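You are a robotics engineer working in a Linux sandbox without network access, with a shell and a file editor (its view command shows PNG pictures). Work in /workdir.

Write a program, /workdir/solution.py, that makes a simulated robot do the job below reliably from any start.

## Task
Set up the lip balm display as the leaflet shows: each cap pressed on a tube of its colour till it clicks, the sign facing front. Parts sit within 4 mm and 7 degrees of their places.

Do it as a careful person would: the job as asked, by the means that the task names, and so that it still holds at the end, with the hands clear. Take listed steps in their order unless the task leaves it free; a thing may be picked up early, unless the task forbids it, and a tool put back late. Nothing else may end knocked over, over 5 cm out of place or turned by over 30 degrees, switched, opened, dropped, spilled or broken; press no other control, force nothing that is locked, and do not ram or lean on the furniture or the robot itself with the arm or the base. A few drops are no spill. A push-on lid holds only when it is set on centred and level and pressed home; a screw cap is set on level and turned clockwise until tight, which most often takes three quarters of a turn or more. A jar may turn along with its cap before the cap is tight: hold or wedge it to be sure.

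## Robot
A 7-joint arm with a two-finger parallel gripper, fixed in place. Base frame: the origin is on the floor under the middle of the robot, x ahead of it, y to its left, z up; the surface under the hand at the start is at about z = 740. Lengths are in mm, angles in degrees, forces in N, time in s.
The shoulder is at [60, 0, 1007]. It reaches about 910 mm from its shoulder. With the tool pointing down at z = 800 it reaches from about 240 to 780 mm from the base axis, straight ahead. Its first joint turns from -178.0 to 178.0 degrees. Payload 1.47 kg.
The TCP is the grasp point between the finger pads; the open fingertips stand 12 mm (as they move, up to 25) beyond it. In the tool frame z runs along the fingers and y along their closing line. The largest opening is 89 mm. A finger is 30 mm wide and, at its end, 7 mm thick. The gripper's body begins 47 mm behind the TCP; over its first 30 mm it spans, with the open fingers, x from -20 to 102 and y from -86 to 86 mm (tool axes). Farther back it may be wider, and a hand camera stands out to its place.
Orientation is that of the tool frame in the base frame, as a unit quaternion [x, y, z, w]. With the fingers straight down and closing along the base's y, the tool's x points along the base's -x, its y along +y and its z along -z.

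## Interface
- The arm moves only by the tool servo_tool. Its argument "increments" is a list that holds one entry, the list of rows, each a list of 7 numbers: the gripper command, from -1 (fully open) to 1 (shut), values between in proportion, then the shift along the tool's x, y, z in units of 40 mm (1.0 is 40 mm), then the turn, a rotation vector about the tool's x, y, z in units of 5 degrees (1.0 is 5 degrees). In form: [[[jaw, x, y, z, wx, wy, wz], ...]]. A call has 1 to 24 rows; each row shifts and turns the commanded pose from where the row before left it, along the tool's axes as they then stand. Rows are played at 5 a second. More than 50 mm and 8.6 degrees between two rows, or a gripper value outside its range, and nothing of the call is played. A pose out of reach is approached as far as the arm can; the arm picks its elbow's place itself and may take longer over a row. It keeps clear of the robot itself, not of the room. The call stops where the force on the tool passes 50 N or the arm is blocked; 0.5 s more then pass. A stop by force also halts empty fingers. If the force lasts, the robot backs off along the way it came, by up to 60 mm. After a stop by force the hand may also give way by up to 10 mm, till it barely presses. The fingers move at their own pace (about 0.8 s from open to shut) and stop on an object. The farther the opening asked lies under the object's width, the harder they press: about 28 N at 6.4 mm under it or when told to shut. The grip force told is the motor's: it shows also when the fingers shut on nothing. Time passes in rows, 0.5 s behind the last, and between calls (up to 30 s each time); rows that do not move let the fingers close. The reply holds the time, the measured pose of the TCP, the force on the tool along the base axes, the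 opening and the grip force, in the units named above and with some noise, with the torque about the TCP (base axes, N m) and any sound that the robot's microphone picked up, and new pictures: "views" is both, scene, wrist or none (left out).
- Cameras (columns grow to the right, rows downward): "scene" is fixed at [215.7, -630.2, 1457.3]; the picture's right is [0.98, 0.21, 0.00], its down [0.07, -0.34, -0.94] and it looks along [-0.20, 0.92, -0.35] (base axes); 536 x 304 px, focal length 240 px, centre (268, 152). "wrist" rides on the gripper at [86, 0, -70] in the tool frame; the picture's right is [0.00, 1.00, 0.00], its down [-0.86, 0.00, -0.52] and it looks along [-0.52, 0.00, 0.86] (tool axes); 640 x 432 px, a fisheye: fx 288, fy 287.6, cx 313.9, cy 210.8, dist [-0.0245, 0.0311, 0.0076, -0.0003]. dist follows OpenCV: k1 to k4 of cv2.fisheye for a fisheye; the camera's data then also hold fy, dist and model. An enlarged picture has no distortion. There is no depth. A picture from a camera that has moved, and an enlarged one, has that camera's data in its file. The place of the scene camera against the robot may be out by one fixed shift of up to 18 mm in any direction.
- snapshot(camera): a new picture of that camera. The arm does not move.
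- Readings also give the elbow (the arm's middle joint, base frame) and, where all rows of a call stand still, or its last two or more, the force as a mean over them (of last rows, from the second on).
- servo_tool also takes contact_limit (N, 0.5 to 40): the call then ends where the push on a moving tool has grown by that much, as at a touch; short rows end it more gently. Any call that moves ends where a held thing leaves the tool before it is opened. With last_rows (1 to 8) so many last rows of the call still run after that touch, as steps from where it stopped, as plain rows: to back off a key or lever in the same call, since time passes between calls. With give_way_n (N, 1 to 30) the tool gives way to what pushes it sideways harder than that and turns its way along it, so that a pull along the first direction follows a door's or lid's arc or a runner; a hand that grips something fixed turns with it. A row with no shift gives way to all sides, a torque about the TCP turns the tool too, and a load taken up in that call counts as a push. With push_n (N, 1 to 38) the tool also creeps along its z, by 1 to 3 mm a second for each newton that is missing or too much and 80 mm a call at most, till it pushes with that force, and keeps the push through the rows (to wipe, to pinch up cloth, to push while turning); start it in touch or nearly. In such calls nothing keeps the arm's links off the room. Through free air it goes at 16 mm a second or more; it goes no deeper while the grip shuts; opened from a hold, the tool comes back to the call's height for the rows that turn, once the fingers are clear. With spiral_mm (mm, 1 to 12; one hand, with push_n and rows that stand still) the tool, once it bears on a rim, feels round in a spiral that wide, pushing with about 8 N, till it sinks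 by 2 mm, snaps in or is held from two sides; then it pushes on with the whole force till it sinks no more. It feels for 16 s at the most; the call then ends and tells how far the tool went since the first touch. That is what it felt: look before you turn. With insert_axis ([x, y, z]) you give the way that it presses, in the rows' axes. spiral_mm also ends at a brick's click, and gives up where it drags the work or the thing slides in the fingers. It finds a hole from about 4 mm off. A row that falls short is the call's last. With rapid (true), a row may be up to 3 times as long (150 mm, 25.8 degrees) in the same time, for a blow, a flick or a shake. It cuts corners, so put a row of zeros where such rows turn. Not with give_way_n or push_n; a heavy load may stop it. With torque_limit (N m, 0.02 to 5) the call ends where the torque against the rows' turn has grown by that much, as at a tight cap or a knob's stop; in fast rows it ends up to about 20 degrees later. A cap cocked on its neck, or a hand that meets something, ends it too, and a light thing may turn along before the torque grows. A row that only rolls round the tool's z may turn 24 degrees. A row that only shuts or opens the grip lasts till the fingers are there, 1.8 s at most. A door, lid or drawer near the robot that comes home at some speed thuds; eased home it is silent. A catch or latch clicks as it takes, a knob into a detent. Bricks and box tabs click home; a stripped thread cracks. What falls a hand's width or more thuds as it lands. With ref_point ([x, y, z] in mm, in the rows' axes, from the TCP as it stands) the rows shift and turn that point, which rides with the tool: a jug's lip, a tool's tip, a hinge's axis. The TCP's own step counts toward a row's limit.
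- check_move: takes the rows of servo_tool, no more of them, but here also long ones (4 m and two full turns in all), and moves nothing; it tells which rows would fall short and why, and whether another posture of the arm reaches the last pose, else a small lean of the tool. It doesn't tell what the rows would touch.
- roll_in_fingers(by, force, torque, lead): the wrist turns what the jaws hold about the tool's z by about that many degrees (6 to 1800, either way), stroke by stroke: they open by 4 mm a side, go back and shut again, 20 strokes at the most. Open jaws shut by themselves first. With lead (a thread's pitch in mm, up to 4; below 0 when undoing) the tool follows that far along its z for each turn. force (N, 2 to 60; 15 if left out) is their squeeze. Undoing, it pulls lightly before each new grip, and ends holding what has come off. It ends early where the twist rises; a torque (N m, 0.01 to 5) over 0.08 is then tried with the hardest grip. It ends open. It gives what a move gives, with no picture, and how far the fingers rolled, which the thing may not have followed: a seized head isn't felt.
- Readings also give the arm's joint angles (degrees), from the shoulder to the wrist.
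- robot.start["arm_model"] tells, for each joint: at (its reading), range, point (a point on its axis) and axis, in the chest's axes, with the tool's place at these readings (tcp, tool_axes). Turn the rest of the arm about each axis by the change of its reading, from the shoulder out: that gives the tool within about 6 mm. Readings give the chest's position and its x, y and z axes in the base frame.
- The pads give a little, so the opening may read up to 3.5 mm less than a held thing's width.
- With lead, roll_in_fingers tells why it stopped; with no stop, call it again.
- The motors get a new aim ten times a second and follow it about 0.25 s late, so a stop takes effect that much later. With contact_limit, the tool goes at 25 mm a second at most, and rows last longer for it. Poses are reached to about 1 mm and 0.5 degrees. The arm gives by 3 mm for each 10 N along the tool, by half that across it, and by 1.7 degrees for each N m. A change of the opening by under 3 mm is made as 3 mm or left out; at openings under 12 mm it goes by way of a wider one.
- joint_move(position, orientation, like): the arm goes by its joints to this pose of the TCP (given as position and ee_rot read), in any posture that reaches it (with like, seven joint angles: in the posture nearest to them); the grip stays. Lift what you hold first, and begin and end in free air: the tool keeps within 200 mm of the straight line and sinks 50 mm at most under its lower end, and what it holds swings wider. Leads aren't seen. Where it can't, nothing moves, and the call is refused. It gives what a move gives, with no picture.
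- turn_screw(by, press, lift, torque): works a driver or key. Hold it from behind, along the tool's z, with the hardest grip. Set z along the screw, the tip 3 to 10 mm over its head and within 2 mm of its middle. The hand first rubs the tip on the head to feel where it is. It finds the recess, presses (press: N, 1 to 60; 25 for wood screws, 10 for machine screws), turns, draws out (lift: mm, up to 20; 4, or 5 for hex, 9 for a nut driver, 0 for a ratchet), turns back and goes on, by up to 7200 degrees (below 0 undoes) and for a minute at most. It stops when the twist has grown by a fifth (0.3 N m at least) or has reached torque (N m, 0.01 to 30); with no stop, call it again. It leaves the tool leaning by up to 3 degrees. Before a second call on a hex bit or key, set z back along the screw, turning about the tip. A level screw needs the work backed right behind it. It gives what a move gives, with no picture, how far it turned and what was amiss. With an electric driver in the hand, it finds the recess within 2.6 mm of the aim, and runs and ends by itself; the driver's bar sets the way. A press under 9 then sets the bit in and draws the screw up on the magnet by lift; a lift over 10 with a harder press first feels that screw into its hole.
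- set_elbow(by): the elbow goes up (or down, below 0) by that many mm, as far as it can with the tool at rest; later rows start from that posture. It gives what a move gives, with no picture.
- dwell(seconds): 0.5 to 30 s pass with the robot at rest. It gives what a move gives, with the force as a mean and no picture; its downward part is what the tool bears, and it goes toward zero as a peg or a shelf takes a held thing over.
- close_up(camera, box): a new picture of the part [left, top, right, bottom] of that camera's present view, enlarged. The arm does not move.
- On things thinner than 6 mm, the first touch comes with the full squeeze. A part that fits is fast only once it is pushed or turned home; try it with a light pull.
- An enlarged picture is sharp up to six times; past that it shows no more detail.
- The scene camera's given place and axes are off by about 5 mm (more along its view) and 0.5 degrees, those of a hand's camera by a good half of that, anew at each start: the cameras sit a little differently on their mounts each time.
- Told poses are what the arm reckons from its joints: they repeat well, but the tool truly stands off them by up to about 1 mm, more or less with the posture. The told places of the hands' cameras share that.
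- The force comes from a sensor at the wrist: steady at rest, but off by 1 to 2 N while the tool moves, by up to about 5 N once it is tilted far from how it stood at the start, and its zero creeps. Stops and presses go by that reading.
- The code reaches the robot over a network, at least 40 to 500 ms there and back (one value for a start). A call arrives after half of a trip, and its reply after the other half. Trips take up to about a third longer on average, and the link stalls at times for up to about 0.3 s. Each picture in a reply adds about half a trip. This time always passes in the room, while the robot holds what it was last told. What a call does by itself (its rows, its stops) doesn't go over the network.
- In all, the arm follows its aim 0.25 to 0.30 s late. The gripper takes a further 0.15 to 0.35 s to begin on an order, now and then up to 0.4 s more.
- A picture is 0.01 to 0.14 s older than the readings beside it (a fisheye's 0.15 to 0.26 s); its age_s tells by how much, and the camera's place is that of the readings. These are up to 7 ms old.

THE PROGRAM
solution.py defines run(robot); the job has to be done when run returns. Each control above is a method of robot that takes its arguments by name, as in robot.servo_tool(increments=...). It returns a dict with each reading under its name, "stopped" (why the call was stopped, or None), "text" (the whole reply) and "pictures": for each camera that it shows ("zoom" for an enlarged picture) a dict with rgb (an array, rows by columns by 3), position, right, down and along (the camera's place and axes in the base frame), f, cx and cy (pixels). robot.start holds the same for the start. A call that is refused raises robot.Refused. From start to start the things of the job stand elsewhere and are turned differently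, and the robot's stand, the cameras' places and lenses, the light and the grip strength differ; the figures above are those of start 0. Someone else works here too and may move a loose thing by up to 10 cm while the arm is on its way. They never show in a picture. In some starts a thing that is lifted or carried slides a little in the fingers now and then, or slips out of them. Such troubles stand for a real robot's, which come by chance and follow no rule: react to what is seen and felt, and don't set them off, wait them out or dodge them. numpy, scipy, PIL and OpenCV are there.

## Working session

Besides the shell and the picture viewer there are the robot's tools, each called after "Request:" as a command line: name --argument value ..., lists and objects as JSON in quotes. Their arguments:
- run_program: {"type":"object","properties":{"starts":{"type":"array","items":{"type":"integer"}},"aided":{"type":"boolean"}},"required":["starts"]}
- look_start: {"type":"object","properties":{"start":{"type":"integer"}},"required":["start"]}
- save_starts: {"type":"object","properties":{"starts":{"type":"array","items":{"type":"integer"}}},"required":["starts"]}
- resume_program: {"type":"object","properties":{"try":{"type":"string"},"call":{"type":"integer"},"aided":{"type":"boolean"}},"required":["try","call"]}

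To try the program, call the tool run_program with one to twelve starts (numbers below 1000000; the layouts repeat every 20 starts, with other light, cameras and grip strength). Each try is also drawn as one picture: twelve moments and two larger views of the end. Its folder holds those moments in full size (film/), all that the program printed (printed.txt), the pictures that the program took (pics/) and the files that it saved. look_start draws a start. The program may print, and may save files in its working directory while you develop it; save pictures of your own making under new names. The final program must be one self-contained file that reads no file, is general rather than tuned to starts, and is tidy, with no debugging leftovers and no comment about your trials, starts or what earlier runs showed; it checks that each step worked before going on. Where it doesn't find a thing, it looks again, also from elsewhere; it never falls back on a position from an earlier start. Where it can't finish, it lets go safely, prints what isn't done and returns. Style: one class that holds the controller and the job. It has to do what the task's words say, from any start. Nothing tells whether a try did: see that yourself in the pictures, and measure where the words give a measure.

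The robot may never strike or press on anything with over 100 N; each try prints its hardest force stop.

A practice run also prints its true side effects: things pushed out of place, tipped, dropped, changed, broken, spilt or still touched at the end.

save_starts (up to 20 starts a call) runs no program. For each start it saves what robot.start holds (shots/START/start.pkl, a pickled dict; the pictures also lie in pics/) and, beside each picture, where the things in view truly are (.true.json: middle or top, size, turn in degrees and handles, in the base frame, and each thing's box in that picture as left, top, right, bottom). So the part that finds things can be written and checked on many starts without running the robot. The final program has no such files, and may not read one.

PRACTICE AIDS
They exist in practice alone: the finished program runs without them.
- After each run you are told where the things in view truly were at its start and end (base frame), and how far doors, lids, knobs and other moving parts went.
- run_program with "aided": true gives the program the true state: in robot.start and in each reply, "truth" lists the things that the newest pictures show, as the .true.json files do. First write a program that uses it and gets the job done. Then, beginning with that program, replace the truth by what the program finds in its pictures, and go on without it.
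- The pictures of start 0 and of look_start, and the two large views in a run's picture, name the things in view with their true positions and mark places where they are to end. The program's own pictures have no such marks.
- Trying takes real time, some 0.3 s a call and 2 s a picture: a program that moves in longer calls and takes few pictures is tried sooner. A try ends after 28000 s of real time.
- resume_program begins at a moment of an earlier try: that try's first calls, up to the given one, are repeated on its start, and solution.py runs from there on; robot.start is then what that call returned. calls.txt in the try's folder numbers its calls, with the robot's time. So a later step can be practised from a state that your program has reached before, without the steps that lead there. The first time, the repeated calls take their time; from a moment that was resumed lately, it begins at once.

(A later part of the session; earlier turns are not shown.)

```bash
cd /workdir && cat dev/hooks.py dev/drop.py dev/v.py dev/lib.py dev/ed.py dev/sum.py dev/dr.py; ls; ls tries | tail -20
```

```text
# ================================================================ development hooks
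import pickle, time as _time
np.set_printoptions(precision=2, suppress=True, linewidth=200)
_LOG = open("log.txt", "w"); _S = SimpleNamespace(n=0, job=None, truth=[], t=0, depth=0, view=None)
def log(*a): print(f"[{_S.t:6.1f}]" + "  " * _S.depth, *a, file=_LOG, flush=True)
def desc(P): return "none" if P is None else f"{P[:3,3].round(1)} yaw {heading(P[:3,0]):.1f} lean {lean_of(P):.1f}"
class _Robot:
    def __init__(s, r): s.r = r; s.start = r.start; s.Refused = r.Refused; s.calls = 0
    def __getattr__(s, name):
        def call(**k):
            try: o = getattr(s.r, name)(**k)
            except s.Refused as e: log("REFUSED", name, str(e)[:80], _S.last.get("joint angles")); raise
            s.calls += 1; _S.last = o; _S.t = o.get("time_s", _S.t)
            if o.get("truth"): _S.truth = o["truth"]
            opts = {a: b for a, b in k.items() if a not in ("increments", "insert_axis")}
            if name == "servo_tool" and (o["stopped"] or opts or o.get("heard")):
                log("call", s.calls, opts, "p", o["position"], "F", o["wrist_force"], "w", o["gripper_width"], "q7", o["joint angles"][6], "|", (o["stopped"] or "").replace("the force on the tool changed by as much as was asked","touch").replace("stopped in ","").split("; the commanded")[0][:260], "|", o.get("heard") or "")
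            return o
        return call
_make_view = make_view
def make_view(*a):
    v = _make_view(*a); _S.n += 1; v.n = _S.n; v.truth = _S.truth
    d = {k: x for k, x in vars(v).items() if k not in ("image", "cache", "rgb")}
    d["png"] = cv2.imencode(".jpg", v.rgb[..., ::-1], [cv2.IMWRITE_JPEG_QUALITY, 96])[1]; d["white"] = a[2]
    pickle.dump(d, open(f"v{v.n:03d}.pkl", "wb")); return v
_FITS = []
_NAMES = {"tube": "lip balm", "cap": "balm cap", "post": "sign post", "sign": "display sign", "stand": "display stand", "block": "pouring block", "board": "cap board", "rack": "sign holder"}
def _note(tag, view, part, P, q):
    c = apply(P, (0, 0, SIZE[part.kind][2] / 2)); T = [t for t in view.truth if _NAMES[part.kind] in t["name"]]; e = ""
    if T and q > 0.3:
        t = min(T, key=lambda t: np.linalg.norm(c - t["centre"])); e = f"err {(c - t['centre']).round(1)} tilt {t['tilt']} yaw {t['yaw']}"
    if tag != "loc" or part is not getattr(_S.job, "held", None) and (q > 0.5 or _S.depth > 1): log(tag, f"v{view.n}", part.kind, part.colour or "", desc(P), f"q {q:.2f}", e)
    _FITS.append((tag, view.n, part.kind, part.colour, part.sunk, P, q)); pickle.dump(_FITS, open("fits.pkl", "wb"))
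_locate = locate
def locate(view, part, *a, **k):
    P, q = _locate(view, part, *a, **k); _note("loc", view, part, P, q); return P, q
def _trace(name):
    f = getattr(DisplayJob, name)
    def g(self, *a, **k):
        log(">", name, *[getattr(x, "name", None) or getattr(x, "kind", "") for x in a], "call", self.robot.calls); _S.depth += 1; _S.job = self
        try: return f(self, *a, **k)
        except RuntimeError as e: log("!!", e); raise
        finally: _S.depth -= 1
    setattr(DisplayJob, name, g)
for _n in ("find_stand calibrate_camera take_stock do_step pick set_in press_home inspect release find_hole stand_up look_at_ends free_spots unwind put_down get_clear withdraw").split():
    if hasattr(DisplayJob, _n): _trace(_n)
_mh = DisplayJob.measure_hold
def measure_hold(self, view, *a, **k):
    before = self.grip.hold; q = _mh(self, view, *a, **k); _note("hold", view, self.held, view.hand @ self.grip.hold, q or 0)
    log("   hold", before[:3, 3], "->", self.grip.hold[:3, 3], "turn", turn_of(self.grip.hold @ inverse(before))); return q
DisplayJob.measure_hold = measure_hold
_cc = DisplayJob.calibrate_camera
def calibrate_camera(self):
    _cc(self); log("mount", self.mount[:3, 3], turn_of(self.mount), desc(self.stand.pose))
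DisplayJob.calibrate_camera = calibrate_camera
_run = run
def run(robot):
    t = _time.process_time()
    try: _run(_Robot(robot))
    finally: log("end cpu", round(_time.process_time() - t))

_ho = hollowness
def hollowness(view, part, end):
    h = _ho(view, part, end); log("hollowness", f"v{view.n}", end, round(float(h), 2)); return h
_cg = DisplayJob.choose_grip
def choose_grip(self, part, places):
    g = _cg(self, part, places); h = g and g.hand
    if not part.at_home or not standing(part): log("grip", "none" if g is None else f"{h[:3,3].round(0)} roll {wrist_roll(h):.0f} pitch {180-lean_of(h):.0f}*{np.sign(h[2,0]):.0f} open {g.opening} cost {g.cost} strain {strain(h, self.obstacles(part.pose), g.opening):.1f}")
    if g is None: pickle.dump((vars(part), [vars(p) for p in self.parts()], self.obstacles(part.pose)), open("nogrip.pkl", "wb"))
    return g
DisplayJob.choose_grip = choose_grip
_sd = DisplayJob.set_down
def set_down(self, places):
    c, p = self.easiest(places, self.grip)
    if p is not None:
        h = p @ inverse(self.grip.hold); log("set_down", len(places), f"strain {c:.1f}", desc(p), f"roll {wrist_roll(h):.0f} pitch {180-lean_of(h):.0f}*{np.sign(h[2,0]):.0f}")
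    return _sd(self, places)
DisplayJob.set_down = set_down

_mv = DisplayJob.follow
def follow(self, aims):
    start, goal = self.aim, aims[-1]
    try: return _mv(self, aims)
    except RuntimeError:
        log("move from", desc(start), "to", desc(goal), "at", desc(self.hand), "stretch", round(stretch(self.hand)), "bend", round(wrist_bend(self.hand), 2), _S.last["joint angles"], _S.last["elbow"], _S.last["text"][:400].replace("\n", " ")); raise
DisplayJob.follow = follow


# ================================================================ practice: simulated drops
import zlib
def _scenario(self):
    rng = np.random.default_rng(zlib.crc32(self.robot.start["pictures"]["wrist"]["rgb"].tobytes()))
    if not self.persist("looking round", self.prepare): return
    order = DROP_STEPS
    pending = set(rng.choice(14, DROP_AT, replace=False).tolist() if isinstance(DROP_AT, int) else DROP_AT)
    _carry, _follow, _do = DisplayJob.carry, DisplayJob.follow, DisplayJob.set_in
    def set_in(self, step):
        _S.drop = self.steps.index(step) in pending; pending.discard(self.steps.index(step)); _S.follows = 0
        return _do(self, step)
    def follow(self, aims):
        if getattr(_S, "drop", False):
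            _S.follows += 1
            if _S.follows == 2:
                _S.drop = False; k = int(rng.uniform(0.1, 0.9) * len(aims)); tilt = rng.choice(DROP_TILTS)
                if tilt:
                    self.play(aims[:k + 1]); self.move(raised(self.aim, DROP_LIFT) @ pose(turn=(0, tilt, 0))); self.jaws = 40; self.play([self.aim] * 4)
                else:
                    self.play(aims[:max(k - 2, 1)]); self.jaws = 40; self.play(aims[max(k - 2, 1):k + 4] or [self.aim])
                log("DROPPED", self.held.kind, desc(self.hand @ self.grip.hold)); self.jaws = OPEN
                raise RuntimeError("dropped on purpose")
        return _follow(self, aims)
    DisplayJob.set_in, DisplayJob.follow = set_in, follow
    for i in order:
        step = self.steps[i]
        if not self.persist(step.name, self.do_step, step): print("FAILED", step.name); break
    self.persist("withdrawing", self.withdraw)
DisplayJob.run = _scenario
# usage: v.py START:n,n,n [START:n ...] [size]   -> dev/out.png with the fits drawn
exec(open('/workdir/dev/lib.py').read())
ims=[];size=500
for a in sys.argv[1:]:
    if ':' not in a: size=int(a); continue
    s,ns=a.split(':'); F=raw(rundir(s),'fits')
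    for n in ns.split(','):
        v=lv(s,n); im=draw(v,[(Part(k,c,sunk=su),P) for tag,m,k,c,su,P,q in F if m==int(n) and q>0.35])
        cv2.putText(im,f'{s[-8:]}:{n}',(8,24),0,0.8,(0,255,255),2); ims.append(im)
sheet(ims,3 if len(ims)!=4 else 2,size)
import pickle,glob,time,sys,os
for f in sorted(glob.glob('/workdir/src/*.py')): exec(compile(open(f).read(),f,'exec'))
np.set_printoptions(precision=2,suppress=True,linewidth=200)
def Part(kind,colour=None,pose=None,sunk=0): return SimpleNamespace(kind=kind,colour=colour,pose=pose,sunk=sunk)
def raw(d,n): return pickle.load(open(f'{d}/{n}.pkl','rb'))
def getview(d,n,mount=np.eye(4),white=None):
    r=raw(d,n); pic=list(r['pics'].values())[0]; H=pose(r['p']); H[:3,:3]=r['R']
    if white is None: white=table_colour(pic['rgb'])
    return make_view(pic,mount,white,H,r['o']['gripper_width'],[])
def rundir(s): return s if '/' in str(s) else sorted(glob.glob(f'/workdir/runs/*_start{s}'))[-1]
def lv(d,n):
    r=raw(rundir(d),f'v{int(n):03d}'); rgb=cv2.imdecode(r.pop('png'),1)[...,::-1]
    r.setdefault("boxes",r.pop("parts",[]))
    return SimpleNamespace(**r,rgb=rgb,image=(rgb/r['white']).astype(np.float32),cache={})
def draw(view,items,im=None):
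    im=np.clip(view.image[...,::-1]*150,0,255).astype(np.uint8).copy() if im is None else im
    for part,place in items:
        _,P,_=seen_edges(view,part,place); h=hidden(view,P,middle_of(part,place))
        for a,k in zip(project(view,P),h):
            if abs(a).max()<5000: cv2.circle(im,tuple(np.round(a*8).astype(int)),8,(255,128,0) if k else (0,0,255),-1,cv2.LINE_AA,shift=3)
    return im
def sheet(ims,k=3,size=640,name='/workdir/dev/out.png'):
    ims=[cv2.copyMakeBorder(i,0,max(0,640-i.shape[0]),0,max(0,640-i.shape[1]),0) for i in ims]
    ims=[cv2.resize(i,(size,size),interpolation=cv2.INTER_AREA) for i in ims]
    k=min(k,len(ims))
    while len(ims)%k: ims.append(ims[0]*0)
    cv2.imwrite(name,np.vstack([np.hstack(ims[i:i+k]) for i in range(0,len(ims),k)]))
def desc(P): return f'{P[:3,3].round(2)} yaw {heading(P[:3,0]):.2f} lean {lean_of(P):.2f}'
def sub(p,a,b):
    s=open(p).read(); assert s.count(a)>=1,(p,a); open(p,'w').write(s.replace(a,b))
def between(p,a,b,new):
    s=open(p).read(); i=s.index(a); j=s.index(b,i) if b else len(s); open(p,'w').write(s[:i]+new+s[j:])
V='src/30_vision.py'; J='src/50_job.py'; P='src/40_plan.py'; H='src/10_head.py'; S='src/20_shapes.py'; D='dev/hooks.py'
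# per run: pecks, presses, setbacks, stand shift
import re,sys,glob
for d in sorted(sum([glob.glob(f'runs/{p}*') for p in sys.argv[1:]],[])):
    L=open(d+'/log.txt').read().splitlines(); out=[]; mode=None
    for l in L:
        m=re.search(r'> (\w+) ?(.*) call',l)
        if m:
            mode=m.group(1)
            if mode=='find_hole': out.append([kind,0])
            if mode=='press_home': out.append(['!',0])
            if mode=='set_in': kind=[k for k in ('tube','cap','post','sign') if k in m.group(2)][0][0]
        elif 'contact_limit' in l and mode in('find_hole','press_home'): out[-1][1]+=1
    first=[l for l in L if 'do_step' in l]
    print(d[5:],' '.join(f'{k}{n}' for k,n in out),'| stock',first[0].split()[-1] if first else '-','|',L[-1])
    for l in L:
        if 'move from' in l or 'left the tool |' in l or 'thud' in l: print('     ',re.sub(r'\s+',' ',l)[:520])
# drop outcomes
import re,sys,glob
for d in sorted(sum([glob.glob(f'runs/{p}*') for p in sys.argv[1:]],[])):
    print('==',d); L=open(d+'/log.txt').read().splitlines(); n=0; prev=''; seen=set(); loc=''
    for l in L:
        t=re.sub(r'\s+',' ',l)
        if 'DROPPED' in l or 'left the tool |' in l: n=0; seen=set(); print(t[:110]); continue
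        if re.search(r'loc v.*q (0\.[7-9]|1\.)',l): loc=t
        if re.search(r'set_down|!!|move from|hollowness.* 0\.|> look_at_ends|grip ',l) and 'on purpose' not in l:
            k=re.sub(r'[-\d.]+','',t)
            if k==prev or ('move from' in l or '!!' in l) and k in seen: continue
            prev=k; seen.add(k); n+=1
            if n<14:
                if 'grip' in l and loc and 'stand' not in loc: print('     ',loc[:130]); loc=''
                print('   ',t[:260 if 'move from' in l else 130])
build.sh
build_drop.sh
dev
log.txt
pics
runs
shots
solution.py
src
start0ls: cannot access 'tries': No such file or directory
```

```bash
cd /workdir && ls runs | tail -8; grep -n "hollowness\|look_at_ends" runs/*/log.txt | grep -v "^runs/00" | awk -F: '{print $1": "$3}' | sed 's/runs\///; s/\/log.txt//' | grep hollow | awk '{print $1,$(NF-2),$(NF-1),$NF}' | awk '$4>0.15' | wc -l; python dev/dr.py 040 | sed -n 1,140p
```

```text
039_start94
039_start95
040_start100
040_start101
040_start96
040_start97
040_start98
040_start99
128
== runs/040_start100
[ 149.3] DROPPED tube [330.5 297.7 813.1] yaw -98.5 lean 0.2
      [ 213.7] loc v72 tube honey [287.2 324.8 770. ] yaw -0.1 lean 0.0 q 0.92 err [1.2 0.8 0.3] tilt 0 yaw -49.0
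    [ 213.7] grip [287. 325. 830.] roll -4 pitch 0*-1 open 25.0 cost 0.0 strain 0.0
[ 266.7] DROPPED cap [394.7 249.3 810.7] yaw -23.1 lean 0.1
[ 508.2] DROPPED tube [338.7 362.5 804.1] yaw 6.6 lean 0.3
      [ 555.8] loc v146 tube rose [329.8 424.3 764.8] yaw 59.7 lean 100.1 q 0.78 err [ 2. -6.9 11.3] tilt 90 yaw -49.0
    [ 573.3] grip none
    [ 573.3] grip [322. 427. 771.] roll 19 pitch 20*1 open 25.0 cost 1 strain 4.2
      [ 577.8] loc v151 tube rose [280.9 392.8 747.7] yaw -139.0 lean 90.0 q 0.98 err [ 1.5 0.3 -0.3] tilt 90 yaw -49.0
    [ 577.8] grip none
    [ 577.8] grip [325. 431. 771.] roll 17 pitch 20*1 open 25.0 cost 1 strain 4.1
    [ 589.1] set_down 24 strain 1.3 [253. 211.3 747.7] yaw -56.6 lean 90.0 roll -65 pitch 20*1
      [ 581.0] loc v152 tube rose [280.5 392.5 747.7] yaw -139.0 lean 90.0 q 0.97 err [ 1.1 0.1 -0.3] tilt 90 yaw -49.0
    [ 617.4] grip [224. 255. 771.] roll 114 pitch 48*1 open 25.0 cost 0.0 strain 3.2
    [ 634.3] set_down 79 strain 2.1 [ 75.8 437.4 740. ] yaw -92.1 lean 0.0 roll -0 pitch 42*-1
      [ 626.0] loc v156 tube rose [255.4 212.8 747.7] yaw 123.1 lean 90.0 q 0.96 err [ 1.3 0. -0.3] tilt 90 yaw 33.0
    [ 660.8] grip [ 76. 437. 800.] roll -0 pitch 0*0 open 25.0 cost 0.0 strain 0.0
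== runs/040_start101
[ 203.7] DROPPED cap [ 387.2 -297.9 799. ] yaw 21.7 lean 0.1
    [ 267.4] > look_at_ends cap call 158
    [ 270.0] hollowness v77 0 0.66
      [ 277.7] loc v78 cap mint [ 356. -282. 748.] yaw 67.8 lean 90.0 q 1.00 err [-0.6 -1.6 0. ] tilt 90 yaw 158.0
    [ 277.7] grip [ 364. -262. 770.] roll -109 pitch 10*-1 open 25.100000000000005 cost 0.0 strain 5.2
    [ 292.7] set_down 130 strain 3.4 [378.6 -19.5 742.2] yaw -63.9 lean 16.0 roll 63 pitch 64*1
      [ 284.3] loc v80 cap mint [ 355.8 -281.3 748. ] yaw -111.7 lean 90.0 q 1.00 err [-0.8 -1. 0. ] tilt 90 yaw 158.0
    [ 318.4] grip [380. -22. 770.] roll 0 pitch 0*0 open 25.1 cost 0.0 strain 0.0
[ 436.9] DROPPED cap [ 452.6 -212.8 854.8] yaw 81.3 lean 0.3
      [ 479.2] loc v113 post [ 527.2 -440.2 744. ] yaw -165.2 lean 0.0 q 0.88 err [-0.8 -0.2 0.5] tilt 0 yaw -166.0
    [ 479.2] grip [ 414. -268. 770.] roll 70 pitch 0*0 open 25.1 cost 4.938271604938272 strain 10.5
    [ 487.3] hollowness v114 1 0.12
      [ 487.3] loc v114 cap honey [ 418.2 -259.5 740. ] yaw -2.4 lean 0.0 q 1.00 err [-0.8 -0.5 -0. ] tilt 0 yaw 144.0
    [ 487.3] grip [ 415. -270. 770.] roll 70 pitch 0*0 open 25.1 cost 9.33641975308642 strain 7.8
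    [ 491.1] hollowness v115 1 0.55
      [ 491.1] loc v115 cap honey [ 417.8 -259.6 740. ] yaw -2.4 lean 0.0 q 1.00 err [-1.2 -0.6 0. ] tilt 0 yaw 144.0
    [ 491.1] !! the cap needs another grip
      [ 525.0] loc v131 cap honey [ 416.4 -259.9 740. ] yaw -1.1 lean 0.0 q 0.92 err [-2.6 -0.9 -0. ] tilt 0 yaw 144.0
    [ 525.0] grip [ 409. -275. 772.] roll -98 pitch 24*1 open 25.1 cost 4.938271604938272 strain 8.9
    [ 535.9] hollowness v133 1 0.37
[ 680.2] DROPPED tube [551.1 -97.5 803.3] yaw -30.9 lean 0.1
      [ 742.6] loc v194 tube rose [562. -29.4 747.6] yaw -117.1 lean 90.0 q 0.76 err [-0.2 -0.3 -0.3] tilt 90 yaw -27.0
    [ 762.9] grip none
    [ 762.9] grip [536. -76. 768.] roll -72 pitch 0*0 open 25.0 cost 1 strain 1.2
      [ 771.3] loc v201 tube rose [562. -30.3 747.7] yaw -117.0 lean 90.0 q 0.79 err [-0.1 -1.1 -0.3] tilt 90 yaw -27.0
    [ 771.3] grip none
    [ 771.3] grip [539. -76. 768.] roll -72 pitch 0*0 open 25.0 cost 1 strain 0.9
    [ 785.5] set_down 60 strain 0.3 [ 326.8 -300.3 747.6] yaw 65.8 lean 90.0 roll 73 pitch 0*1
      [ 776.1] loc v202 tube rose [562.1 -30.7 747.7] yaw -117.1 lean 90.0 q 0.79 err [-0.1 -1.5 -0.3] tilt 90 yaw -27.0
    [ 823.4] grip none
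    [ 823.4] grip [ 329. -296. 768.] roll 66 pitch 0*0 open 25.0 cost 1 strain 0.3
      [ 828.7] loc v205 tube rose [ 328.9 -302.4 747.7] yaw 66.0 lean 90.0 q 0.80 err [-0.4 -0.9 -0.3] tilt 90 yaw 156.0
    [ 828.7] grip none
    [ 828.7] grip [ 331. -298. 768.] roll 66 pitch 0*0 open 25.0 cost 1 strain 0.3
    [ 844.7] set_down 60 strain 0.2 [332.3 -10.3 747.6] yaw 114.0 lean 90.0 roll 65 pitch 0*1
      [ 835.7] loc v206 tube rose [ 328.7 -302.6 747.7] yaw 66.1 lean 90.0 q 0.74 err [-0.7 -1.1 -0.3] tilt 90 yaw 156.0
    [ 877.0] grip [310. 39. 768.] roll 75 pitch 62*1 open 25.0 cost 0.0 strain 3.4
    [ 897.6] set_down 123 strain 1.4 [ 339.6 -271.7 740. ] yaw 135.8 lean 0.0 roll 0 pitch 28*-1
      [ 888.8] loc v210 tube rose [332. -9.8 747.7] yaw 114.1 lean 90.0 q 0.98 err [-0.8 -1.2 -0.3] tilt 90 yaw -156.0
    [ 925.8] grip [ 340. -272. 800.] roll -0 pitch 0*0 open 25.0 cost 0.0 strain 0.0
== runs/040_start96
[ 172.1] DROPPED tube [376.6 366.6 782.6] yaw -18.8 lean 0.3
      [ 489.0] loc v173 post [746.1 164. 744. ] yaw -139.6 lean 0.0 q 0.90 err [-2.9 -1. 0.5] tilt 0 yaw -141.0
    [ 500.3] grip [390. 376. 792.] roll -81 pitch 40*1 open 25.0 cost 1 strain 2.5
    [ 520.1] set_down 101 strain 2.5 [215.4 349.7 740. ] yaw -94.0 lean 0.0 roll -19 pitch 50*-1
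      [ 511.5] loc v177 tube rose [352.3 423.5 767.7] yaw -50.9 lean 90.0 q 0.84 err [-1. 0.2 -0.3] tilt 90 yaw -141.0
    [ 544.8] grip [215. 350. 800.] roll -5 pitch 0*0 open 25.0 cost 0.0 strain 0.0
[ 630.6] DROPPED cap [521.1 85.4 813.9] yaw 12.6 lean 0.2
    [ 806.0] hollowness v240 1 0.59
      [ 806.0] loc v240 cap mint [512.1 73.1 740. ] yaw 1.0 lean 0.0 q 0.94 err [-0.9 -0.9 -0. ] tilt 180 yaw 33.0
    [ 817.1] grip [521. 64. 770.] roll 53 pitch 10*-1 open 25.1 cost 0.0 strain 1.3
    [ 820.6] hollowness v243 1 0.59
      [ 820.6] loc v243 cap mint [511.8 73.6 740. ] yaw 1.0 lean 0.0 q 0.98 err [-1.2 -0.4 0. ] tilt 180 yaw 33.0
    [ 820.6] grip [521. 65. 770.] roll 53 pitch 10*-1 open 25.1 cost 0.0 strain 1.5
    [ 824.0] hollowness v244 1 0.74
    [ 831.9] set_down 123 strain 3.6 [236.9 401.6 752.5] yaw 60.0 lean 106.0 roll 82 pitch 64*1
    [ 869.6] > look_at_ends cap call 404
    [ 878.0] hollowness v247 0 0.53
      [ 885.3] loc v248 cap mint [232.1 401.4 748. ] yaw -14.8 lean 90.0 q 0.96 err [-1.2 0.1 0. ] tilt 90 yaw 75.0
    [ 885.3] grip [253. 396. 770.] roll 79 pitch 10*-1 open 25.1 cost 0.0 strain 0.9
    [ 900.8] set_down 123 strain 3.5 [313. 220.2 742.2] yaw -19.3 lean 16.0 roll 63 pitch 64*1
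      [ 892.6] loc v250 cap mint [232.4 401.7 748.1] yaw 165.2 lean 90.0 q 1.00 err [-0.9 0.4 0.1] tilt 90 yaw 75.0
    [ 919.3] grip [315. 219. 770.] roll -15 pitch 0*0 open 25.1 cost 0.0 strain 0.0
[1129.8] DROPPED tube [444.5 337.5 790. ] yaw -7.3 lean 0.1
      [1246.9] loc v309 post [748.1 163.1 744. ] yaw -137.8 lean 0.0 q 0.78 err [-0.9 -1.9 0.5] tilt 0 yaw -141.0
    [1246.9] grip [436. 406. 800.] roll 4 pitch 0*1 open 25.0 cost 0.0 strain 0.0
    [1374.6] hollowness v322 1 0.08
[1466.6] call 716 {} p [657.3, 165.5, 907.8] F [-0.1, 0.2, 1.7] w 0.0 q7 15.0 | row 7: the held thing left the
      [1455.3] loc v331 post [748.3 163.9 744. ] yaw -140.6 lean 0.0 q 0.86 err [-0.7 -1.1 0.5] tilt 0 yaw -141.0
    [1466.6] move from [746.3 162. 892. ] yaw 39.4 lean 168.1 to [547.1 170.8 931.8] yaw -43.2 lean 168.0 at [657.3 165.5 907.8] yaw 2.2 lean 167.9 stretch 511 bend 0.74 [20.2, 23.6, -4.5, 99.3, -1.5, 45.3, 15.0] [217.1, 53.0, 1253.9] time_s: 1466.6 position: [657
    [1466.6] !! a move fell short (stopped in row 7: the held thing left the tool; the commanded pose is now the measured one)
    [1585.2] > look_at_ends post call 761
    [1592.9] hollowness v362 0 0.1
      [1600.0] loc v363 post [660.3 151.2 747.3] yaw 38.7 lean 76.8 q 0.84 err [-0.9 -1.2 -0.5] tilt 77 yaw -141.0
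    [1600.0] grip [683. 151. 778.] roll 14 pitch 40*1 open 25.0 cost 1 strain 7.2
    [1618.0] set_down 105 strain 3.2 [225.2 390.2 740. ] yaw -103.3 lean 0.0 roll -19 pitch 63*-1
      [1607.4] loc v365 post [782.4 150.5 776.1] yaw 38.8 lean 103.0 q 0.91 err [-0.5 -1.1 0. ] tilt 77 yaw -141.0
    [1645.7] grip [225. 390. 861.] roll -10 pitch 0*0 open 25.0 cost 0.0 strain 0.0
    [1649.7] !! the post is not where it was
    [1779.6] > look_at_ends post call 831
    [1786.9] hollowness v398 0 0.11
      [1794.2] loc v399 post [196.3 449.3 747. ] yaw 146.0 lean 90.0 q 0.75 err [-0.7 0.5 0. ] tilt 90 yaw -146.0
    [1794.2] grip [207. 433. 772.] roll -53 pitch 25*-1 open 25.0 cost 0.0 strain 1.4
    [1823.9] set_down 121 strain 3.5 [295. 389.9 740. ] yaw -1.1 lean 0.0 roll 63 pitch 65*1
      [1815.6] loc v401 post [267.1 344.4 747. ] yaw -42.1 lean 90.0 q 0.80 err [ 0.3 -0.7 0. ] tilt 90 yaw -146.0
    [1849.7] grip [295. 390. 861.] roll 60 pitch 0*0 open 25.0 cost 0.0 strain 0.2
== runs/040_start97
[ 221.1] DROPPED cap [ 420.4 -116.4 852.2] yaw -10.5 lean 0.2
      [ 262.6] loc v83 cap honey [ 306.7 -310.5 748. ] yaw -2.7 lean 0.0 q 0.96 err [-1.3 1.5 -0. ] tilt 0 yaw 95.0
    [ 262.6] grip [ 402. -153. 822.] roll 4 pitch 0*0 open 25.1 cost 0.0 strain 4.2
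[ 391.2] DROPPED tube [481.7 -68.6 804.4] yaw -27.5 lean 0.3
      [ 439.2] loc v120 tube rose [616.1 -21. 747.7] yaw 88.3 lean 90.0 q 0.94 err [ 0.2 -0.3 -0.4] tilt 90 yaw -1.0
    [ 455.9] grip [615. -74. 771.] roll -96 pitch 48*1 open 25.0 cost 0.0 strain 2.9
    [ 472.5] !! the fingers met something on the way to the tube
      [ 527.5] loc v162 tube rose [616. -21.1 747.6] yaw 88.4 lean 90.0 q 0.96 err [ 0.2 -0.3 -0.4] tilt 90 yaw -1.0
    [ 544.3] grip [615. -66. 772.] roll 85 pitch 25*-1 open 25.0 cost 0.0 strain 1.7
    [ 557.9] set_down 126 strain 3.5 [398.7 148. 740. ] yaw -36.4 lean 0.0 roll 63 pitch 65*1
      [ 550.4] loc v171 tube rose [614.8 -19.1 747.7] yaw 88.3 lean 90.0 q 0.97 err [-1.2 1.7 -0.3] tilt 90 yaw -1.0
    [ 578.8] grip [399. 148. 800.] roll -0 pitch 0*0 open 25.0 cost 0.0 strain 0.0
[ 633.2] DROPPED tube [467.9 -26.7 789.8] yaw 2.5 lean 0.3
== runs/040_start98
    [ 254.8] hollowness v71 1 0.16
[ 265.6] DROPPED cap [540.4 174.8 817. ] yaw -48.8 lean 0.1
    [ 351.3] > look_at_ends cap call 230
    [ 360.7] hollowness v106 1 0.2
      [ 360.7] loc v106 cap honey [648.6 78.2 756.1] yaw 148.5 lean 90.0 q 1.00 err [-0.1 0.9 0.1] tilt 90 yaw -122.0
    [ 360.7] grip [652. 76. 778.] roll 39 pitch 10*-1 open 25.1 cost 0.0 strain 10.4
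    [ 379.9] set_down 123 strain 3.6 [507.4 25.2 742.2] yaw 83.5 lean 16.0 roll -82 pitch 64*1
      [ 372.6] loc v108 cap honey [633.5 87.4 756. ] yaw -31.7 lean 90.0 q 1.00 err [0.1 0.7 0. ] tilt 90 yaw -122.0
    [ 402.5] grip [508. 28. 770.] roll -5 pitch 0*0 open 25.1 cost 0.0 strain 0.0
    [ 409.6] !! the cap is not where it was
      [ 474.1] loc v155 cap honey [760.9 189.6 766.1] yaw -100.4 lean 90.0 q 0.86 err [93.7 58.4 9.1] tilt 0 yaw 127.0
    [ 474.1] grip [508. 25. 771.] roll 33 pitch 0*0 open 25.1 cost 0.0 strain 0.1
    [ 483.4] hollowness v157 1 0.0
    [ 488.6] !! the cap is not in the fingers
      [ 673.8] loc v216 cap honey [455.8 553. 748. ] yaw 176.2 lean 90.0 q 0.94 err [-10.2 335.5 -82. ] tilt 0 yaw 177.0
    [ 684.5] grip [507. 24. 771.] roll 33 pitch 0*0 open 25.1 cost 0.0 strain 0.1
    [ 693.2] hollowness v226 1 0.0
    [ 879.0] > look_at_ends cap call 504
    [ 981.0] hollowness v352 0 0.04
== runs/040_start99
```

```bash
cd /workdir && python dev/v.py 96:362,363,398,399 600
```

```text
(no output)
```

View /workdir/dev/out.png

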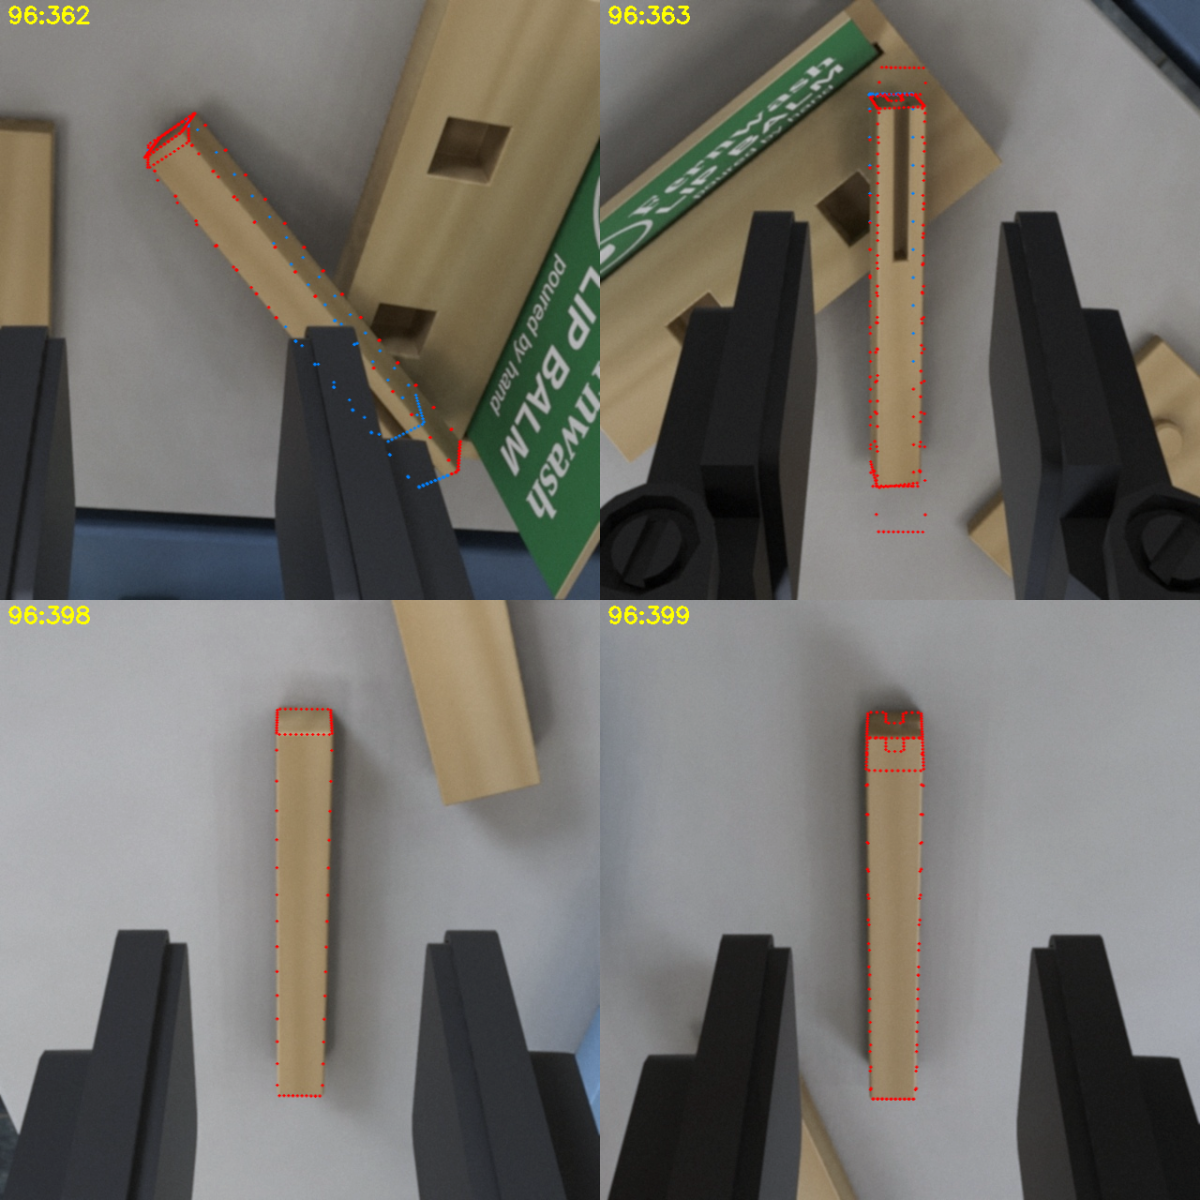

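```bash
cd /workdir && grep -n "look_at_ends post" runs/040_start96/log.txt; awk '/look_at_ends post/{f=1} f' runs/040_start96/log.txt | grep -v "loc v3[7-9][0-7]" | cut -c1-190 | head -150
```

```text
1068:[1585.2]     > look_at_ends post call 761
1182:[1779.6]     > look_at_ends post call 831
[1585.2]     > look_at_ends post call 761
[1592.9]       loc v362 post  [662.8 149.3 747. ] yaw -55.3 lean 90.0 q 0.39 err [  3.1  -7.  -15. ] tilt 77 yaw -141.0
[1592.9]       loc v362 post  [658.5 153.7 765. ] yaw 0.2 lean 90.0 q 0.25 
[1592.9]       loc v362 post  [661.4 151.  746.7] yaw 34.0 lean 76.2 q 0.98 err [ 0.1 -1.3 -0.4] tilt 77 yaw -141.0
[1592.9]       loc v362 post  [661.4 151.1 746.7] yaw 39.3 lean 76.3 q 0.98 err [ 0.1 -1.2 -0.5] tilt 77 yaw -141.0
[1592.9]       hollowness v362 0 0.1
[1600.0]       loc v363 post  [658.4 152.  747. ] yaw 94.2 lean 90.0 q 0.46 err [ -1.1  -0.  -15. ] tilt 77 yaw -141.0
[1600.0]       loc v363 post  [666.9 150.6 765. ] yaw 41.4 lean 90.0 q 0.52 err [ 7.4 -2.4  3. ] tilt 77 yaw -141.0
[1600.0]       loc v363 post  [660.8 149.6 783.3] yaw -174.9 lean 104.3 q 0.48 err [-0.6 -2.7  5.9] tilt 77 yaw -141.0
[1600.0]       loc v363 post  [660.3 151.2 747.3] yaw 38.7 lean 76.8 q 0.84 err [-0.9 -1.2 -0.5] tilt 77 yaw -141.0
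[1600.0]       hollowness v363 1 0.1
[1600.0]     > pick post   call 766
[1600.0]       grip [683. 151. 778.] roll 14 pitch 40*1 open 25.0 cost 1 strain 7.2
[1603.3]       loc v364 post  [783.3 148.7 747. ] yaw 151.0 lean 90.0 q 0.46 err [ -1.2  -2.7 -15. ] tilt 77 yaw -141.0
[1603.3]       loc v364 post  [802.2 148.8 765. ] yaw 2.2 lean 90.0 q 0.52 err [17.7 -2.7  3. ] tilt 77 yaw -141.0
[1603.3]       loc v364 post  [780.4 149.2 782. ] yaw 0.4 lean 106.0 q 0.78 err [-1.7 -2.4  2.7] tilt 77 yaw -141.0
[1603.3]       loc v364 post  [782.1 150.3 776. ] yaw 38.7 lean 103.0 q 0.91 err [-0.8 -1.3 -0.1] tilt 77 yaw -141.0
[1603.3]       grip [684. 151. 779.] roll 14 pitch 40*1 open 25.0 cost 1 strain 7.2
[1607.4]       loc v365 post  [783.4 159.6 747. ] yaw 149.6 lean 90.0 q 0.50 err [ -0.8   2.2 -15. ] tilt 77 yaw -141.0
[1607.4]       loc v365 post  [788.1 160.9 765. ] yaw 6.9 lean 90.0 q 0.46 err [3.8 3.2 3. ] tilt 77 yaw -141.0
[1607.4]       loc v365 post  [779.9 150.3 782.1] yaw 30.6 lean 106.9 q 0.84 err [-1.9 -1.1  2. ] tilt 77 yaw -141.0
[1607.4]       loc v365 post  [782.4 150.5 776.1] yaw 38.8 lean 103.0 q 0.91 err [-0.5 -1.1  0. ] tilt 77 yaw -141.0
[1614.8]       call 772 {'contact_limit': 5.0} p [683.2, 151.0, 778.5] F [-1.9, 1.2, 2.0] w 24.8 q7 36.6 |  | 
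[1618.0]     set_down 105 strain 3.2 [225.2 390.2 740. ] yaw -103.3 lean 0.0 roll -19 pitch 63*-1
[1620.5]     > unwind call 775
[1634.7]     call 779 {'contact_limit': 5.0} p [225.7, 414.9, 880.7] F [0.3, 1.6, 1.0] w 14.0 q7 -4.0 |  | 
[1637.2]     call 780 {'contact_limit': 5.0} p [225.4, 415.2, 841.7] F [0.5, 1.9, 1.0] w 14.0 q7 -3.2 |  | 
[1640.1]     call 781 {'contact_limit': 3} p [225.5, 415.3, 831.7] F [0.5, 1.8, 1.2] w 14.0 q7 -3.1 |  | 
[1640.1]     > release call 781
[1641.8]       call 782 {} p [225.4, 415.3, 831.8] F [0.2, 1.4, 1.3] w 24.8 q7 -3.3 |  | thud
[1645.7]   > pick post  call 783
[1645.7]     grip [225. 390. 861.] roll -10 pitch 0*0 open 25.0 cost 0.0 strain 0.0
[1649.7]     loc v366 post  [236. 405. 740.] yaw 166.7 lean 0.0 q 0.11 
[1649.7]     !! the post is not where it was
[1649.7]   !! the post is not where it was
[1649.7] > get_clear call 786
[1652.3]   > unwind call 788
[1655.9] > do_step right post  call 790
[1655.9]   > find_stand call 790
[1658.7]     loc v367 stand  [465.  179.9 738.5] yaw -43.2 lean 0.0 q 0.87 err [-0.   0.9 -1.5] tilt 0 yaw -43.0
[1665.3]   > inspect right post call 793
[1665.3]     loc v368 post  [548.8 169.6 762. ] yaw 136.8 lean 0.0 q 0.00 
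[1665.3]   > take_stock call 794
[1670.8]     loc v369 block blue [390.7 450.4 740. ] yaw 22.3 lean 0.0 q 0.91 
[1670.8]     loc v369 board wood [620.8  46.8 740. ] yaw 45.8 lean 0.0 q 0.99 err [-1.2  0.8 -2. ] tilt 0 yaw -45.0
[1670.8]     loc v369 rack wood [740.9 198.  740. ] yaw 128.6 lean 0.0 q 0.88 
[1670.8]     loc v378 sign  [750.4 205.2 746. ] yaw -61.2 lean 7.8 q 0.37 err [-14.2  -8.1  -0.3] tilt 9 yaw -51.0
[1732.1]     loc v388 post  [229.6 462.5 740. ] yaw -39.5 lean 0.0 q 0.25 
[1732.1]     loc v389 post  [230.8 464.6 740. ] yaw -52.8 lean 0.0 q 0.19 
[1732.1]     loc v388 post  [196.4 448.9 747. ] yaw -77.7 lean 90.0 q 0.57 err [-0.7  0.   0. ] tilt 90 yaw -146.0
[1732.1]     loc v388 post  [272.7 348.6 815.8] yaw -65.5 lean 125.1 q 0.64 err [ 8.7 -8.5 32.9] tilt 90 yaw -146.0
[1732.1]     loc v388 post  [312.6 445.5 747. ] yaw -24.4 lean 90.0 q 0.26 
[1732.1]     loc v388 post  [272.7 348.6 815.8] yaw -65.5 lean 125.1 q 0.64 err [ 8.7 -8.5 32.9] tilt 90 yaw -146.0
[1732.1]     loc v389 post  [248.8 465.9 747. ] yaw -37.5 lean 90.0 q 0.44 err [-28.9 111.6  -0. ] tilt 90 yaw -146.0
[1732.1]     loc v389 post  [252.1 460.2 746.7] yaw 126.7 lean 70.5 q 0.60 err [-23.5 102.9  20.5] tilt 90 yaw -146.0
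[1732.1]     > unwind call 818
[1757.5]   > stand_up post call 827
[1757.5]     > free_spots call 827
[1779.6]     > look_at_ends post call 831
[1786.9]       loc v398 post  [197.1 448.4 747. ] yaw 126.8 lean 90.0 q 0.95 err [-0.1 -0.6 -0. ] tilt 90 yaw -146.0
[1786.9]       hollowness v398 0 0.11
[1794.2]       loc v399 post  [196.3 449.3 747. ] yaw 146.0 lean 90.0 q 0.75 err [-0.7  0.5  0. ] tilt 90 yaw -146.0
[1794.2]       loc v399 post  [196.1 450.  745.7] yaw -54.5 lean 83.8 q 0.69 err [-1.2  1.5  5.5] tilt 90 yaw -146.0
[1794.2]       hollowness v399 1 0.09
[1794.2]     > pick post   call 837
[1794.2]       grip [207. 433. 772.] roll -53 pitch 25*-1 open 25.0 cost 0.0 strain 1.4
[1807.2]       loc v400 post  [265.4 344.7 747. ] yaw 119.7 lean 90.0 q 0.66 err [-1.2 -0.3  0. ] tilt 90 yaw -146.0
[1807.2]       loc v400 post  [263.5 348.9 782.8] yaw -54.2 lean 105.1 q 0.53 err [-2.3  1.9 19.5] tilt 90 yaw -146.0
[1807.2]       grip [207. 433. 772.] roll -52 pitch 25*-1 open 25.0 cost 0.0 strain 1.4
[1815.6]       loc v401 post  [267.1 344.4 747. ] yaw -42.1 lean 90.0 q 0.80 err [ 0.3 -0.7  0. ] tilt 90 yaw -146.0
[1815.6]       loc v401 post  [266.1 350.  783.2] yaw -54.2 lean 105.9 q 0.58 err [-0.3  2.3 19.1] tilt 90 yaw -146.0
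[1820.7]       call 844 {'contact_limit': 5.0} p [208.2, 431.3, 771.9] F [-0.8, 0.4, 2.1] w 24.8 q7 -27.7 |  | 
[1823.9]     set_down 121 strain 3.5 [295.  389.9 740. ] yaw -1.1 lean 0.0 roll 63 pitch 65*1
[1840.0]     call 850 {'contact_limit': 5.0} p [271.8, 390.7, 890.8] F [-3.1, 1.8, 2.1] w 14.0 q7 136.2 |  | 
[1842.9]     call 851 {'contact_limit': 5.0} p [271.9, 390.5, 851.2] F [-3.1, 1.4, 2.0] w 14.0 q7 144.0 |  | 
[1845.5]     call 852 {'contact_limit': 3} p [272.2, 390.3, 844.8] F [-3.3, 1.6, 2.4] w 14.0 q7 145.5 | row 10: touch | 
[1845.5]     > release call 852
[1849.7]   > pick post  call 854
[1849.7]     grip [295. 390. 861.] roll 60 pitch 0*0 open 25.0 cost 0.0 strain 0.2
[1850.6]     > unwind call 855
[1859.1]     loc v402 post  [295.6 388.9 740. ] yaw -91.9 lean 0.0 q 0.72 err [-0.4 -0.1  0.5] tilt 180 yaw 89.0
[1859.1]     grip [296. 389. 861.] roll -119 pitch 0*0 open 25.0 cost 0.0 strain 0.8
[1867.6]     loc v403 post  [296.3 389.1 740. ] yaw -2.9 lean 0.0 q 0.81 err [0.3 0.1 0.5] tilt 180 yaw 89.0
[1872.0]     call 865 {'contact_limit': 5.0} p [296.1, 389.0, 860.6] F [0.0, -0.5, 2.2] w 24.8 q7 -118.2 |  | 
[1874.9]   > set_in right post call 867
[1884.1]     hold v404 post  [547.3 169.4 811.5] yaw 136.5 lean 0.4 q 0.79 err [-0.7 -0.2  0. ] tilt 180 yaw -134.0
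[1884.1]        hold [ -0.29  -0.   120.6 ] -> [ -0.69   0.83 120.56] turn [-0.35  0.32  0.06]
[1884.1]     loc v404 stand  [464.5 179.3 740. ] yaw -43.1 lean 0.0 q 0.90 err [-0.5  0.3  0. ] tilt 0 yaw -43.0
[1884.1]     > find_hole   call 871
[1890.8]       call 873 {'contact_limit': 5.0} p [549.3, 168.4, 882.4] F [0.0, -1.4, 5.3] w 14.0 q7 59.7 |  | 
[1890.8]     > release call 873
[1894.5]   > inspect right post call 875
[1894.5]     loc v405 post  [548.8 168.9 762. ] yaw 136.6 lean 0.3 q 0.80 err [-0.4  0.2  0.5] tilt 180 yaw -133.0
[1894.5] > do_step sign  call 876
[1894.5]   > pick sign  call 876
[1899.8]     loc v406 sign  [768.1 217.8 746. ] yaw -51.2 lean 5.0 q 0.88 err [ 5.6  3.9 -0.1] tilt 9 yaw -51.0
[1906.2]     loc v407 sign  [767.9 218.7 746. ] yaw -51.2 lean 5.0 q 0.89 err [ 5.5  4.8 -0.1] tilt 9 yaw -51.0
[1910.1]     call 884 {'contact_limit': 5.0} p [762.6, 217.8, 817.8] F [-0.5, -0.5, 2.3] w 38.2 q7 70.0 |  | 
[1914.1]   > set_in sign call 886
[1920.9]     hold v408 sign  [483.5 199.8 906.4] yaw -43.2 lean 0.3 q 0.76 err [ 0.5 -0.3  0.4] tilt 0 yaw -43.0
[1920.9]        hold [-12.27  -0.    70.94] -> [-11.74   0.18  71.05] turn [ 0.04  0.14 -0.02]
[1920.9]     loc v408 stand  [465.1 179.5 740. ] yaw -43.2 lean 0.0 q 0.91 err [0.1 0.5 0. ] tilt 0 yaw -43.0
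[1920.9]     > find_hole   call 889
[1924.9]       call 891 {'contact_limit': 5.0} p [497.0, 218.5, 958.6] F [-0.4, -0.1, 3.2] w 2.9 q7 81.3 | row 6: touch | 
[1927.5]       call 893 {'contact_limit': 5.0} p [497.9, 218.7, 958.6] F [-0.6, 0.2, 3.8] w 2.9 q7 81.3 | row 4: touch | 
[1930.2]       call 895 {'contact_limit': 5.0} p [497.8, 219.7, 958.5] F [-0.7, 0.0, 3.6] w 2.9 q7 81.4 | row 5: touch | 
[1932.8]       call 897 {'contact_limit': 5.0} p [497.7, 219.6, 958.3] F [-0.9, -0.1, 3.2] w 2.9 q7 81.5 | row 5: touch | 
[1935.6]       call 899 {'contact_limit': 5.0} p [496.9, 218.3, 958.4] F [-0.6, 0.1, 3.1] w 2.9 q7 81.5 | row 5: touch | 
[1938.3]       call 901 {'contact_limit': 5.0} p [497.0, 218.1, 958.4] F [-0.7, -0.1, 3.8] w 2.9 q7 81.5 | row 5: touch | 
[1941.0]       call 903 {'contact_limit': 5.0} p [497.8, 217.7, 958.6] F [-0.7, 0.3, 3.0] w 2.9 q7 81.3 | row 5: touch | 
[1943.7]       call 905 {'contact_limit': 5.0} p [499.9, 218.8, 958.6] F [-0.8, -0.4, 3.5] w 2.9 q7 80.9 | row 5: touch | 
[1946.4]       call 907 {'contact_limit': 5.0} p [499.4, 219.3, 958.7] F [-0.6, 0.2, 2.8] w 2.9 q7 81.1 | row 5: touch | 
[1949.0]       call 909 {'contact_limit': 5.0} p [497.9, 220.2, 958.8] F [-0.6, 0.0, 3.0] w 2.9 q7 81.3 | row 5: touch | 
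[1951.8]       call 911 {'contact_limit': 5.0} p [496.9, 220.4, 958.4] F [-0.8, 0.3, 3.0] w 2.9 q7 81.4 | row 5: touch | 
[1954.4]       call 913 {'contact_limit': 5.0} p [496.3, 218.7, 958.6] F [-0.9, 0.2, 3.6] w 2.9 q7 81.0 | row 5: touch | 
[1957.1]       call 915 {'contact_limit': 5.0} p [495.9, 218.3, 958.6] F [-0.6, 0.0, 2.9] w 2.9 q7 81.1 | row 5: touch | 
[1959.8]       call 917 {'contact_limit': 5.0} p [496.6, 217.2, 958.6] F [-0.7, 0.0, 3.2] w 2.9 q7 81.2 | row 5: touch | 
[1962.4]       call 919 {'contact_limit': 5.0} p [496.8, 216.7, 958.2] F [-0.9, -0.2, 2.9] w 2.9 q7 81.5 | row 5: touch | 
[1965.1]       call 921 {'contact_limit': 5.0} p [498.7, 217.3, 958.5] F [-0.5, 0.0, 3.0] w 2.9 q7 81.0 | row 5: touch | 
[1967.8]       call 923 {'contact_limit': 5.0} p [499.2, 217.8, 958.2] F [-0.4, -0.4, 2.9] w 2.9 q7 81.4 | row 5: touch | 
[1970.5]       call 925 {'contact_limit': 5.0} p [500.0, 219.0, 959.0] F [-0.6, 0.1, 2.8] w 2.9 q7 80.6 | row 5: touch | 
[1973.2]       call 927 {'contact_limit': 5.0} p [499.9, 220.2, 958.6] F [-0.5, 0.1, 2.3] w 2.9 q7 81.0 | row 5: touch | 
[1975.9]       call 929 {'contact_limit': 5.0} p [498.6, 220.5, 958.8] F [-0.6, -0.3, 2.5] w 2.9 q7 81.1 | row 5: touch | 
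[1978.6]       call 931 {'contact_limit': 5.0} p [497.5, 220.5, 958.6] F [-0.4, 0.0, 3.0] w 2.9 q7 81.1 | row 5: touch | 
[1981.3]       call 933 {'contact_limit': 5.0} p [496.0, 221.0, 958.4] F [-0.7, 0.0, 3.6] w 2.9 q7 80.7 | row 5: touch | 
[1984.0]       call 935 {'contact_limit': 5.0} p [495.5, 219.8, 958.1] F [-0.4, -0.3, 2.9] w 2.9 q7 80.4 | row 5: touch | 
[1986.7]       call 937 {'contact_limit': 5.0} p [495.1, 218.4, 958.4] F [-1.0, -0.1, 3.5] w 2.9 q7 81.4 | row 5: touch | 
[1989.4]       call 939 {'contact_limit': 5.0} p [496.1, 217.8, 958.3] F [-0.8, 0.1, 3.4] w 2.9 q7 81.2 | row 5: touch | 
[1992.0]       call 941 {'contact_limit': 5.0} p [496.4, 216.8, 959.0] F [-0.7, -0.1, 2.8] w 2.9 q7 80.8 | row 4: touch | 
[1994.8]       call 943 {'contact_limit': 5.0} p [497.3, 215.8, 958.2] F [-0.7, 0.1, 3.5] w 2.9 q7 80.9 | row 5: touch | 
[1997.5]       call 945 {'contact_limit': 5.0} p [498.5, 216.9, 958.4] F [-0.7, 0.0, 3.4] w 2.9 q7 81.0 | row 5: touch | 
[2000.2]       call 947 {'contact_limit': 5.0} p [500.0, 217.0, 958.5] F [-0.6, 0.2, 3.0] w 2.9 q7 81.0 | row 5: touch | 
[2002.8]     hold v409 sign  [486.1 198.8 898.7] yaw -43.2 lean 0.2 q 0.77 err [-1.  -0.1 -7.3] tilt 0 yaw -43.0
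[2002.8]        hold [-11.74   0.18  71.05] -> [-13.22   0.7   78.5 ] turn [ 0.15  0.26 -0.05]
[2002.8]     loc v409 stand  [464.8 179.  740. ] yaw -43.3 lean 0.0 q 0.94 err [-0.2  0.   0. ] tilt 0 yaw -43.0
[2002.8]     > find_hole   call 950
[2007.3]       call 952 {'contact_limit': 5.0} p [498.5, 218.4, 958.6] F [-0.8, -0.1, 3.4] w 2.9 q7 81.0 | row 10: touch | 
[2010.0]       call 954 {'contact_limit': 5.0} p [498.9, 218.2, 958.6] F [-0.9, 0.1, 3.4] w 2.9 q7 81.0 | row 5: touch | 
[2012.7]       call 956 {'contact_limit': 5.0} p [498.6, 218.7, 959.2] F [-0.9, -0.1, 3.2] w 2.9 q7 80.2 | row 5: touch | 
[2015.4]       call 958 {'contact_limit': 5.0} p [497.5, 219.4, 959.1] F [-0.6, -0.2, 3.1] w 2.9 q7 80.4 | row 5: touch | 
[2018.1]       call 960 {'contact_limit': 5.0} p [497.4, 218.6, 958.9] F [-0.9, 0.1, 2.4] w 2.9 q7 80.8 | row 5: touch | 
[2020.8]       call 962 {'contact_limit': 5.0} p [497.4, 217.9, 958.8] F [-1.1, -0.4, 2.7] w 2.9 q7 80.6 | row 5: touch | 
[2023.5]       call 964 {'contact_limit': 5.0} p [498.8, 217.1, 959.0] F [-1.0, 0.2, 3.2] w 2.9 q7 80.3 | row 5: touch | 
[2026.2]       call 966 {'contact_limit': 5.0} p [499.6, 218.3, 958.6] F [-0.7, 0.2, 2.6] w 2.9 q7 80.8 | row 5: touch | 
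[2028.9]       call 968 {'contact_limit': 5.0} p [499.0, 219.1, 958.9] F [-0.7, 0.2, 2.5] w 2.9 q7 80.6 | row 5: touch | 
[2031.6]       call 970 {'contact_limit': 5.0} p [498.9, 219.7, 958.7] F [-0.9, -0.1, 2.5] w 2.9 q7 81.0 | row 5: touch | 
[2034.3]       call 972 {'contact_limit': 5.0} p [497.6, 219.6, 958.8] F [-0.9, 0.0, 2.8] w 2.9 q7 81.0 | row 5: touch | 
[2037.1]       call 974 {'contact_limit': 5.0} p [495.9, 219.3, 958.7] F [-0.7, 0.3, 3.5] w 2.9 q7 81.2 | row 5: touch | 
[2039.8]       call 976 {'contact_limit': 5.0} p [496.3, 217.7, 958.7] F [-1.0, -0.3, 3.1] w 2.9 q7 81.1 | row 5: touch | 
[2042.6]       call 978 {'contact_limit': 5.0} p [497.0, 217.2, 958.4] F [-0.9, -0.1, 2.5] w 2.9 q7 81.3 | row 5: touch | 
```

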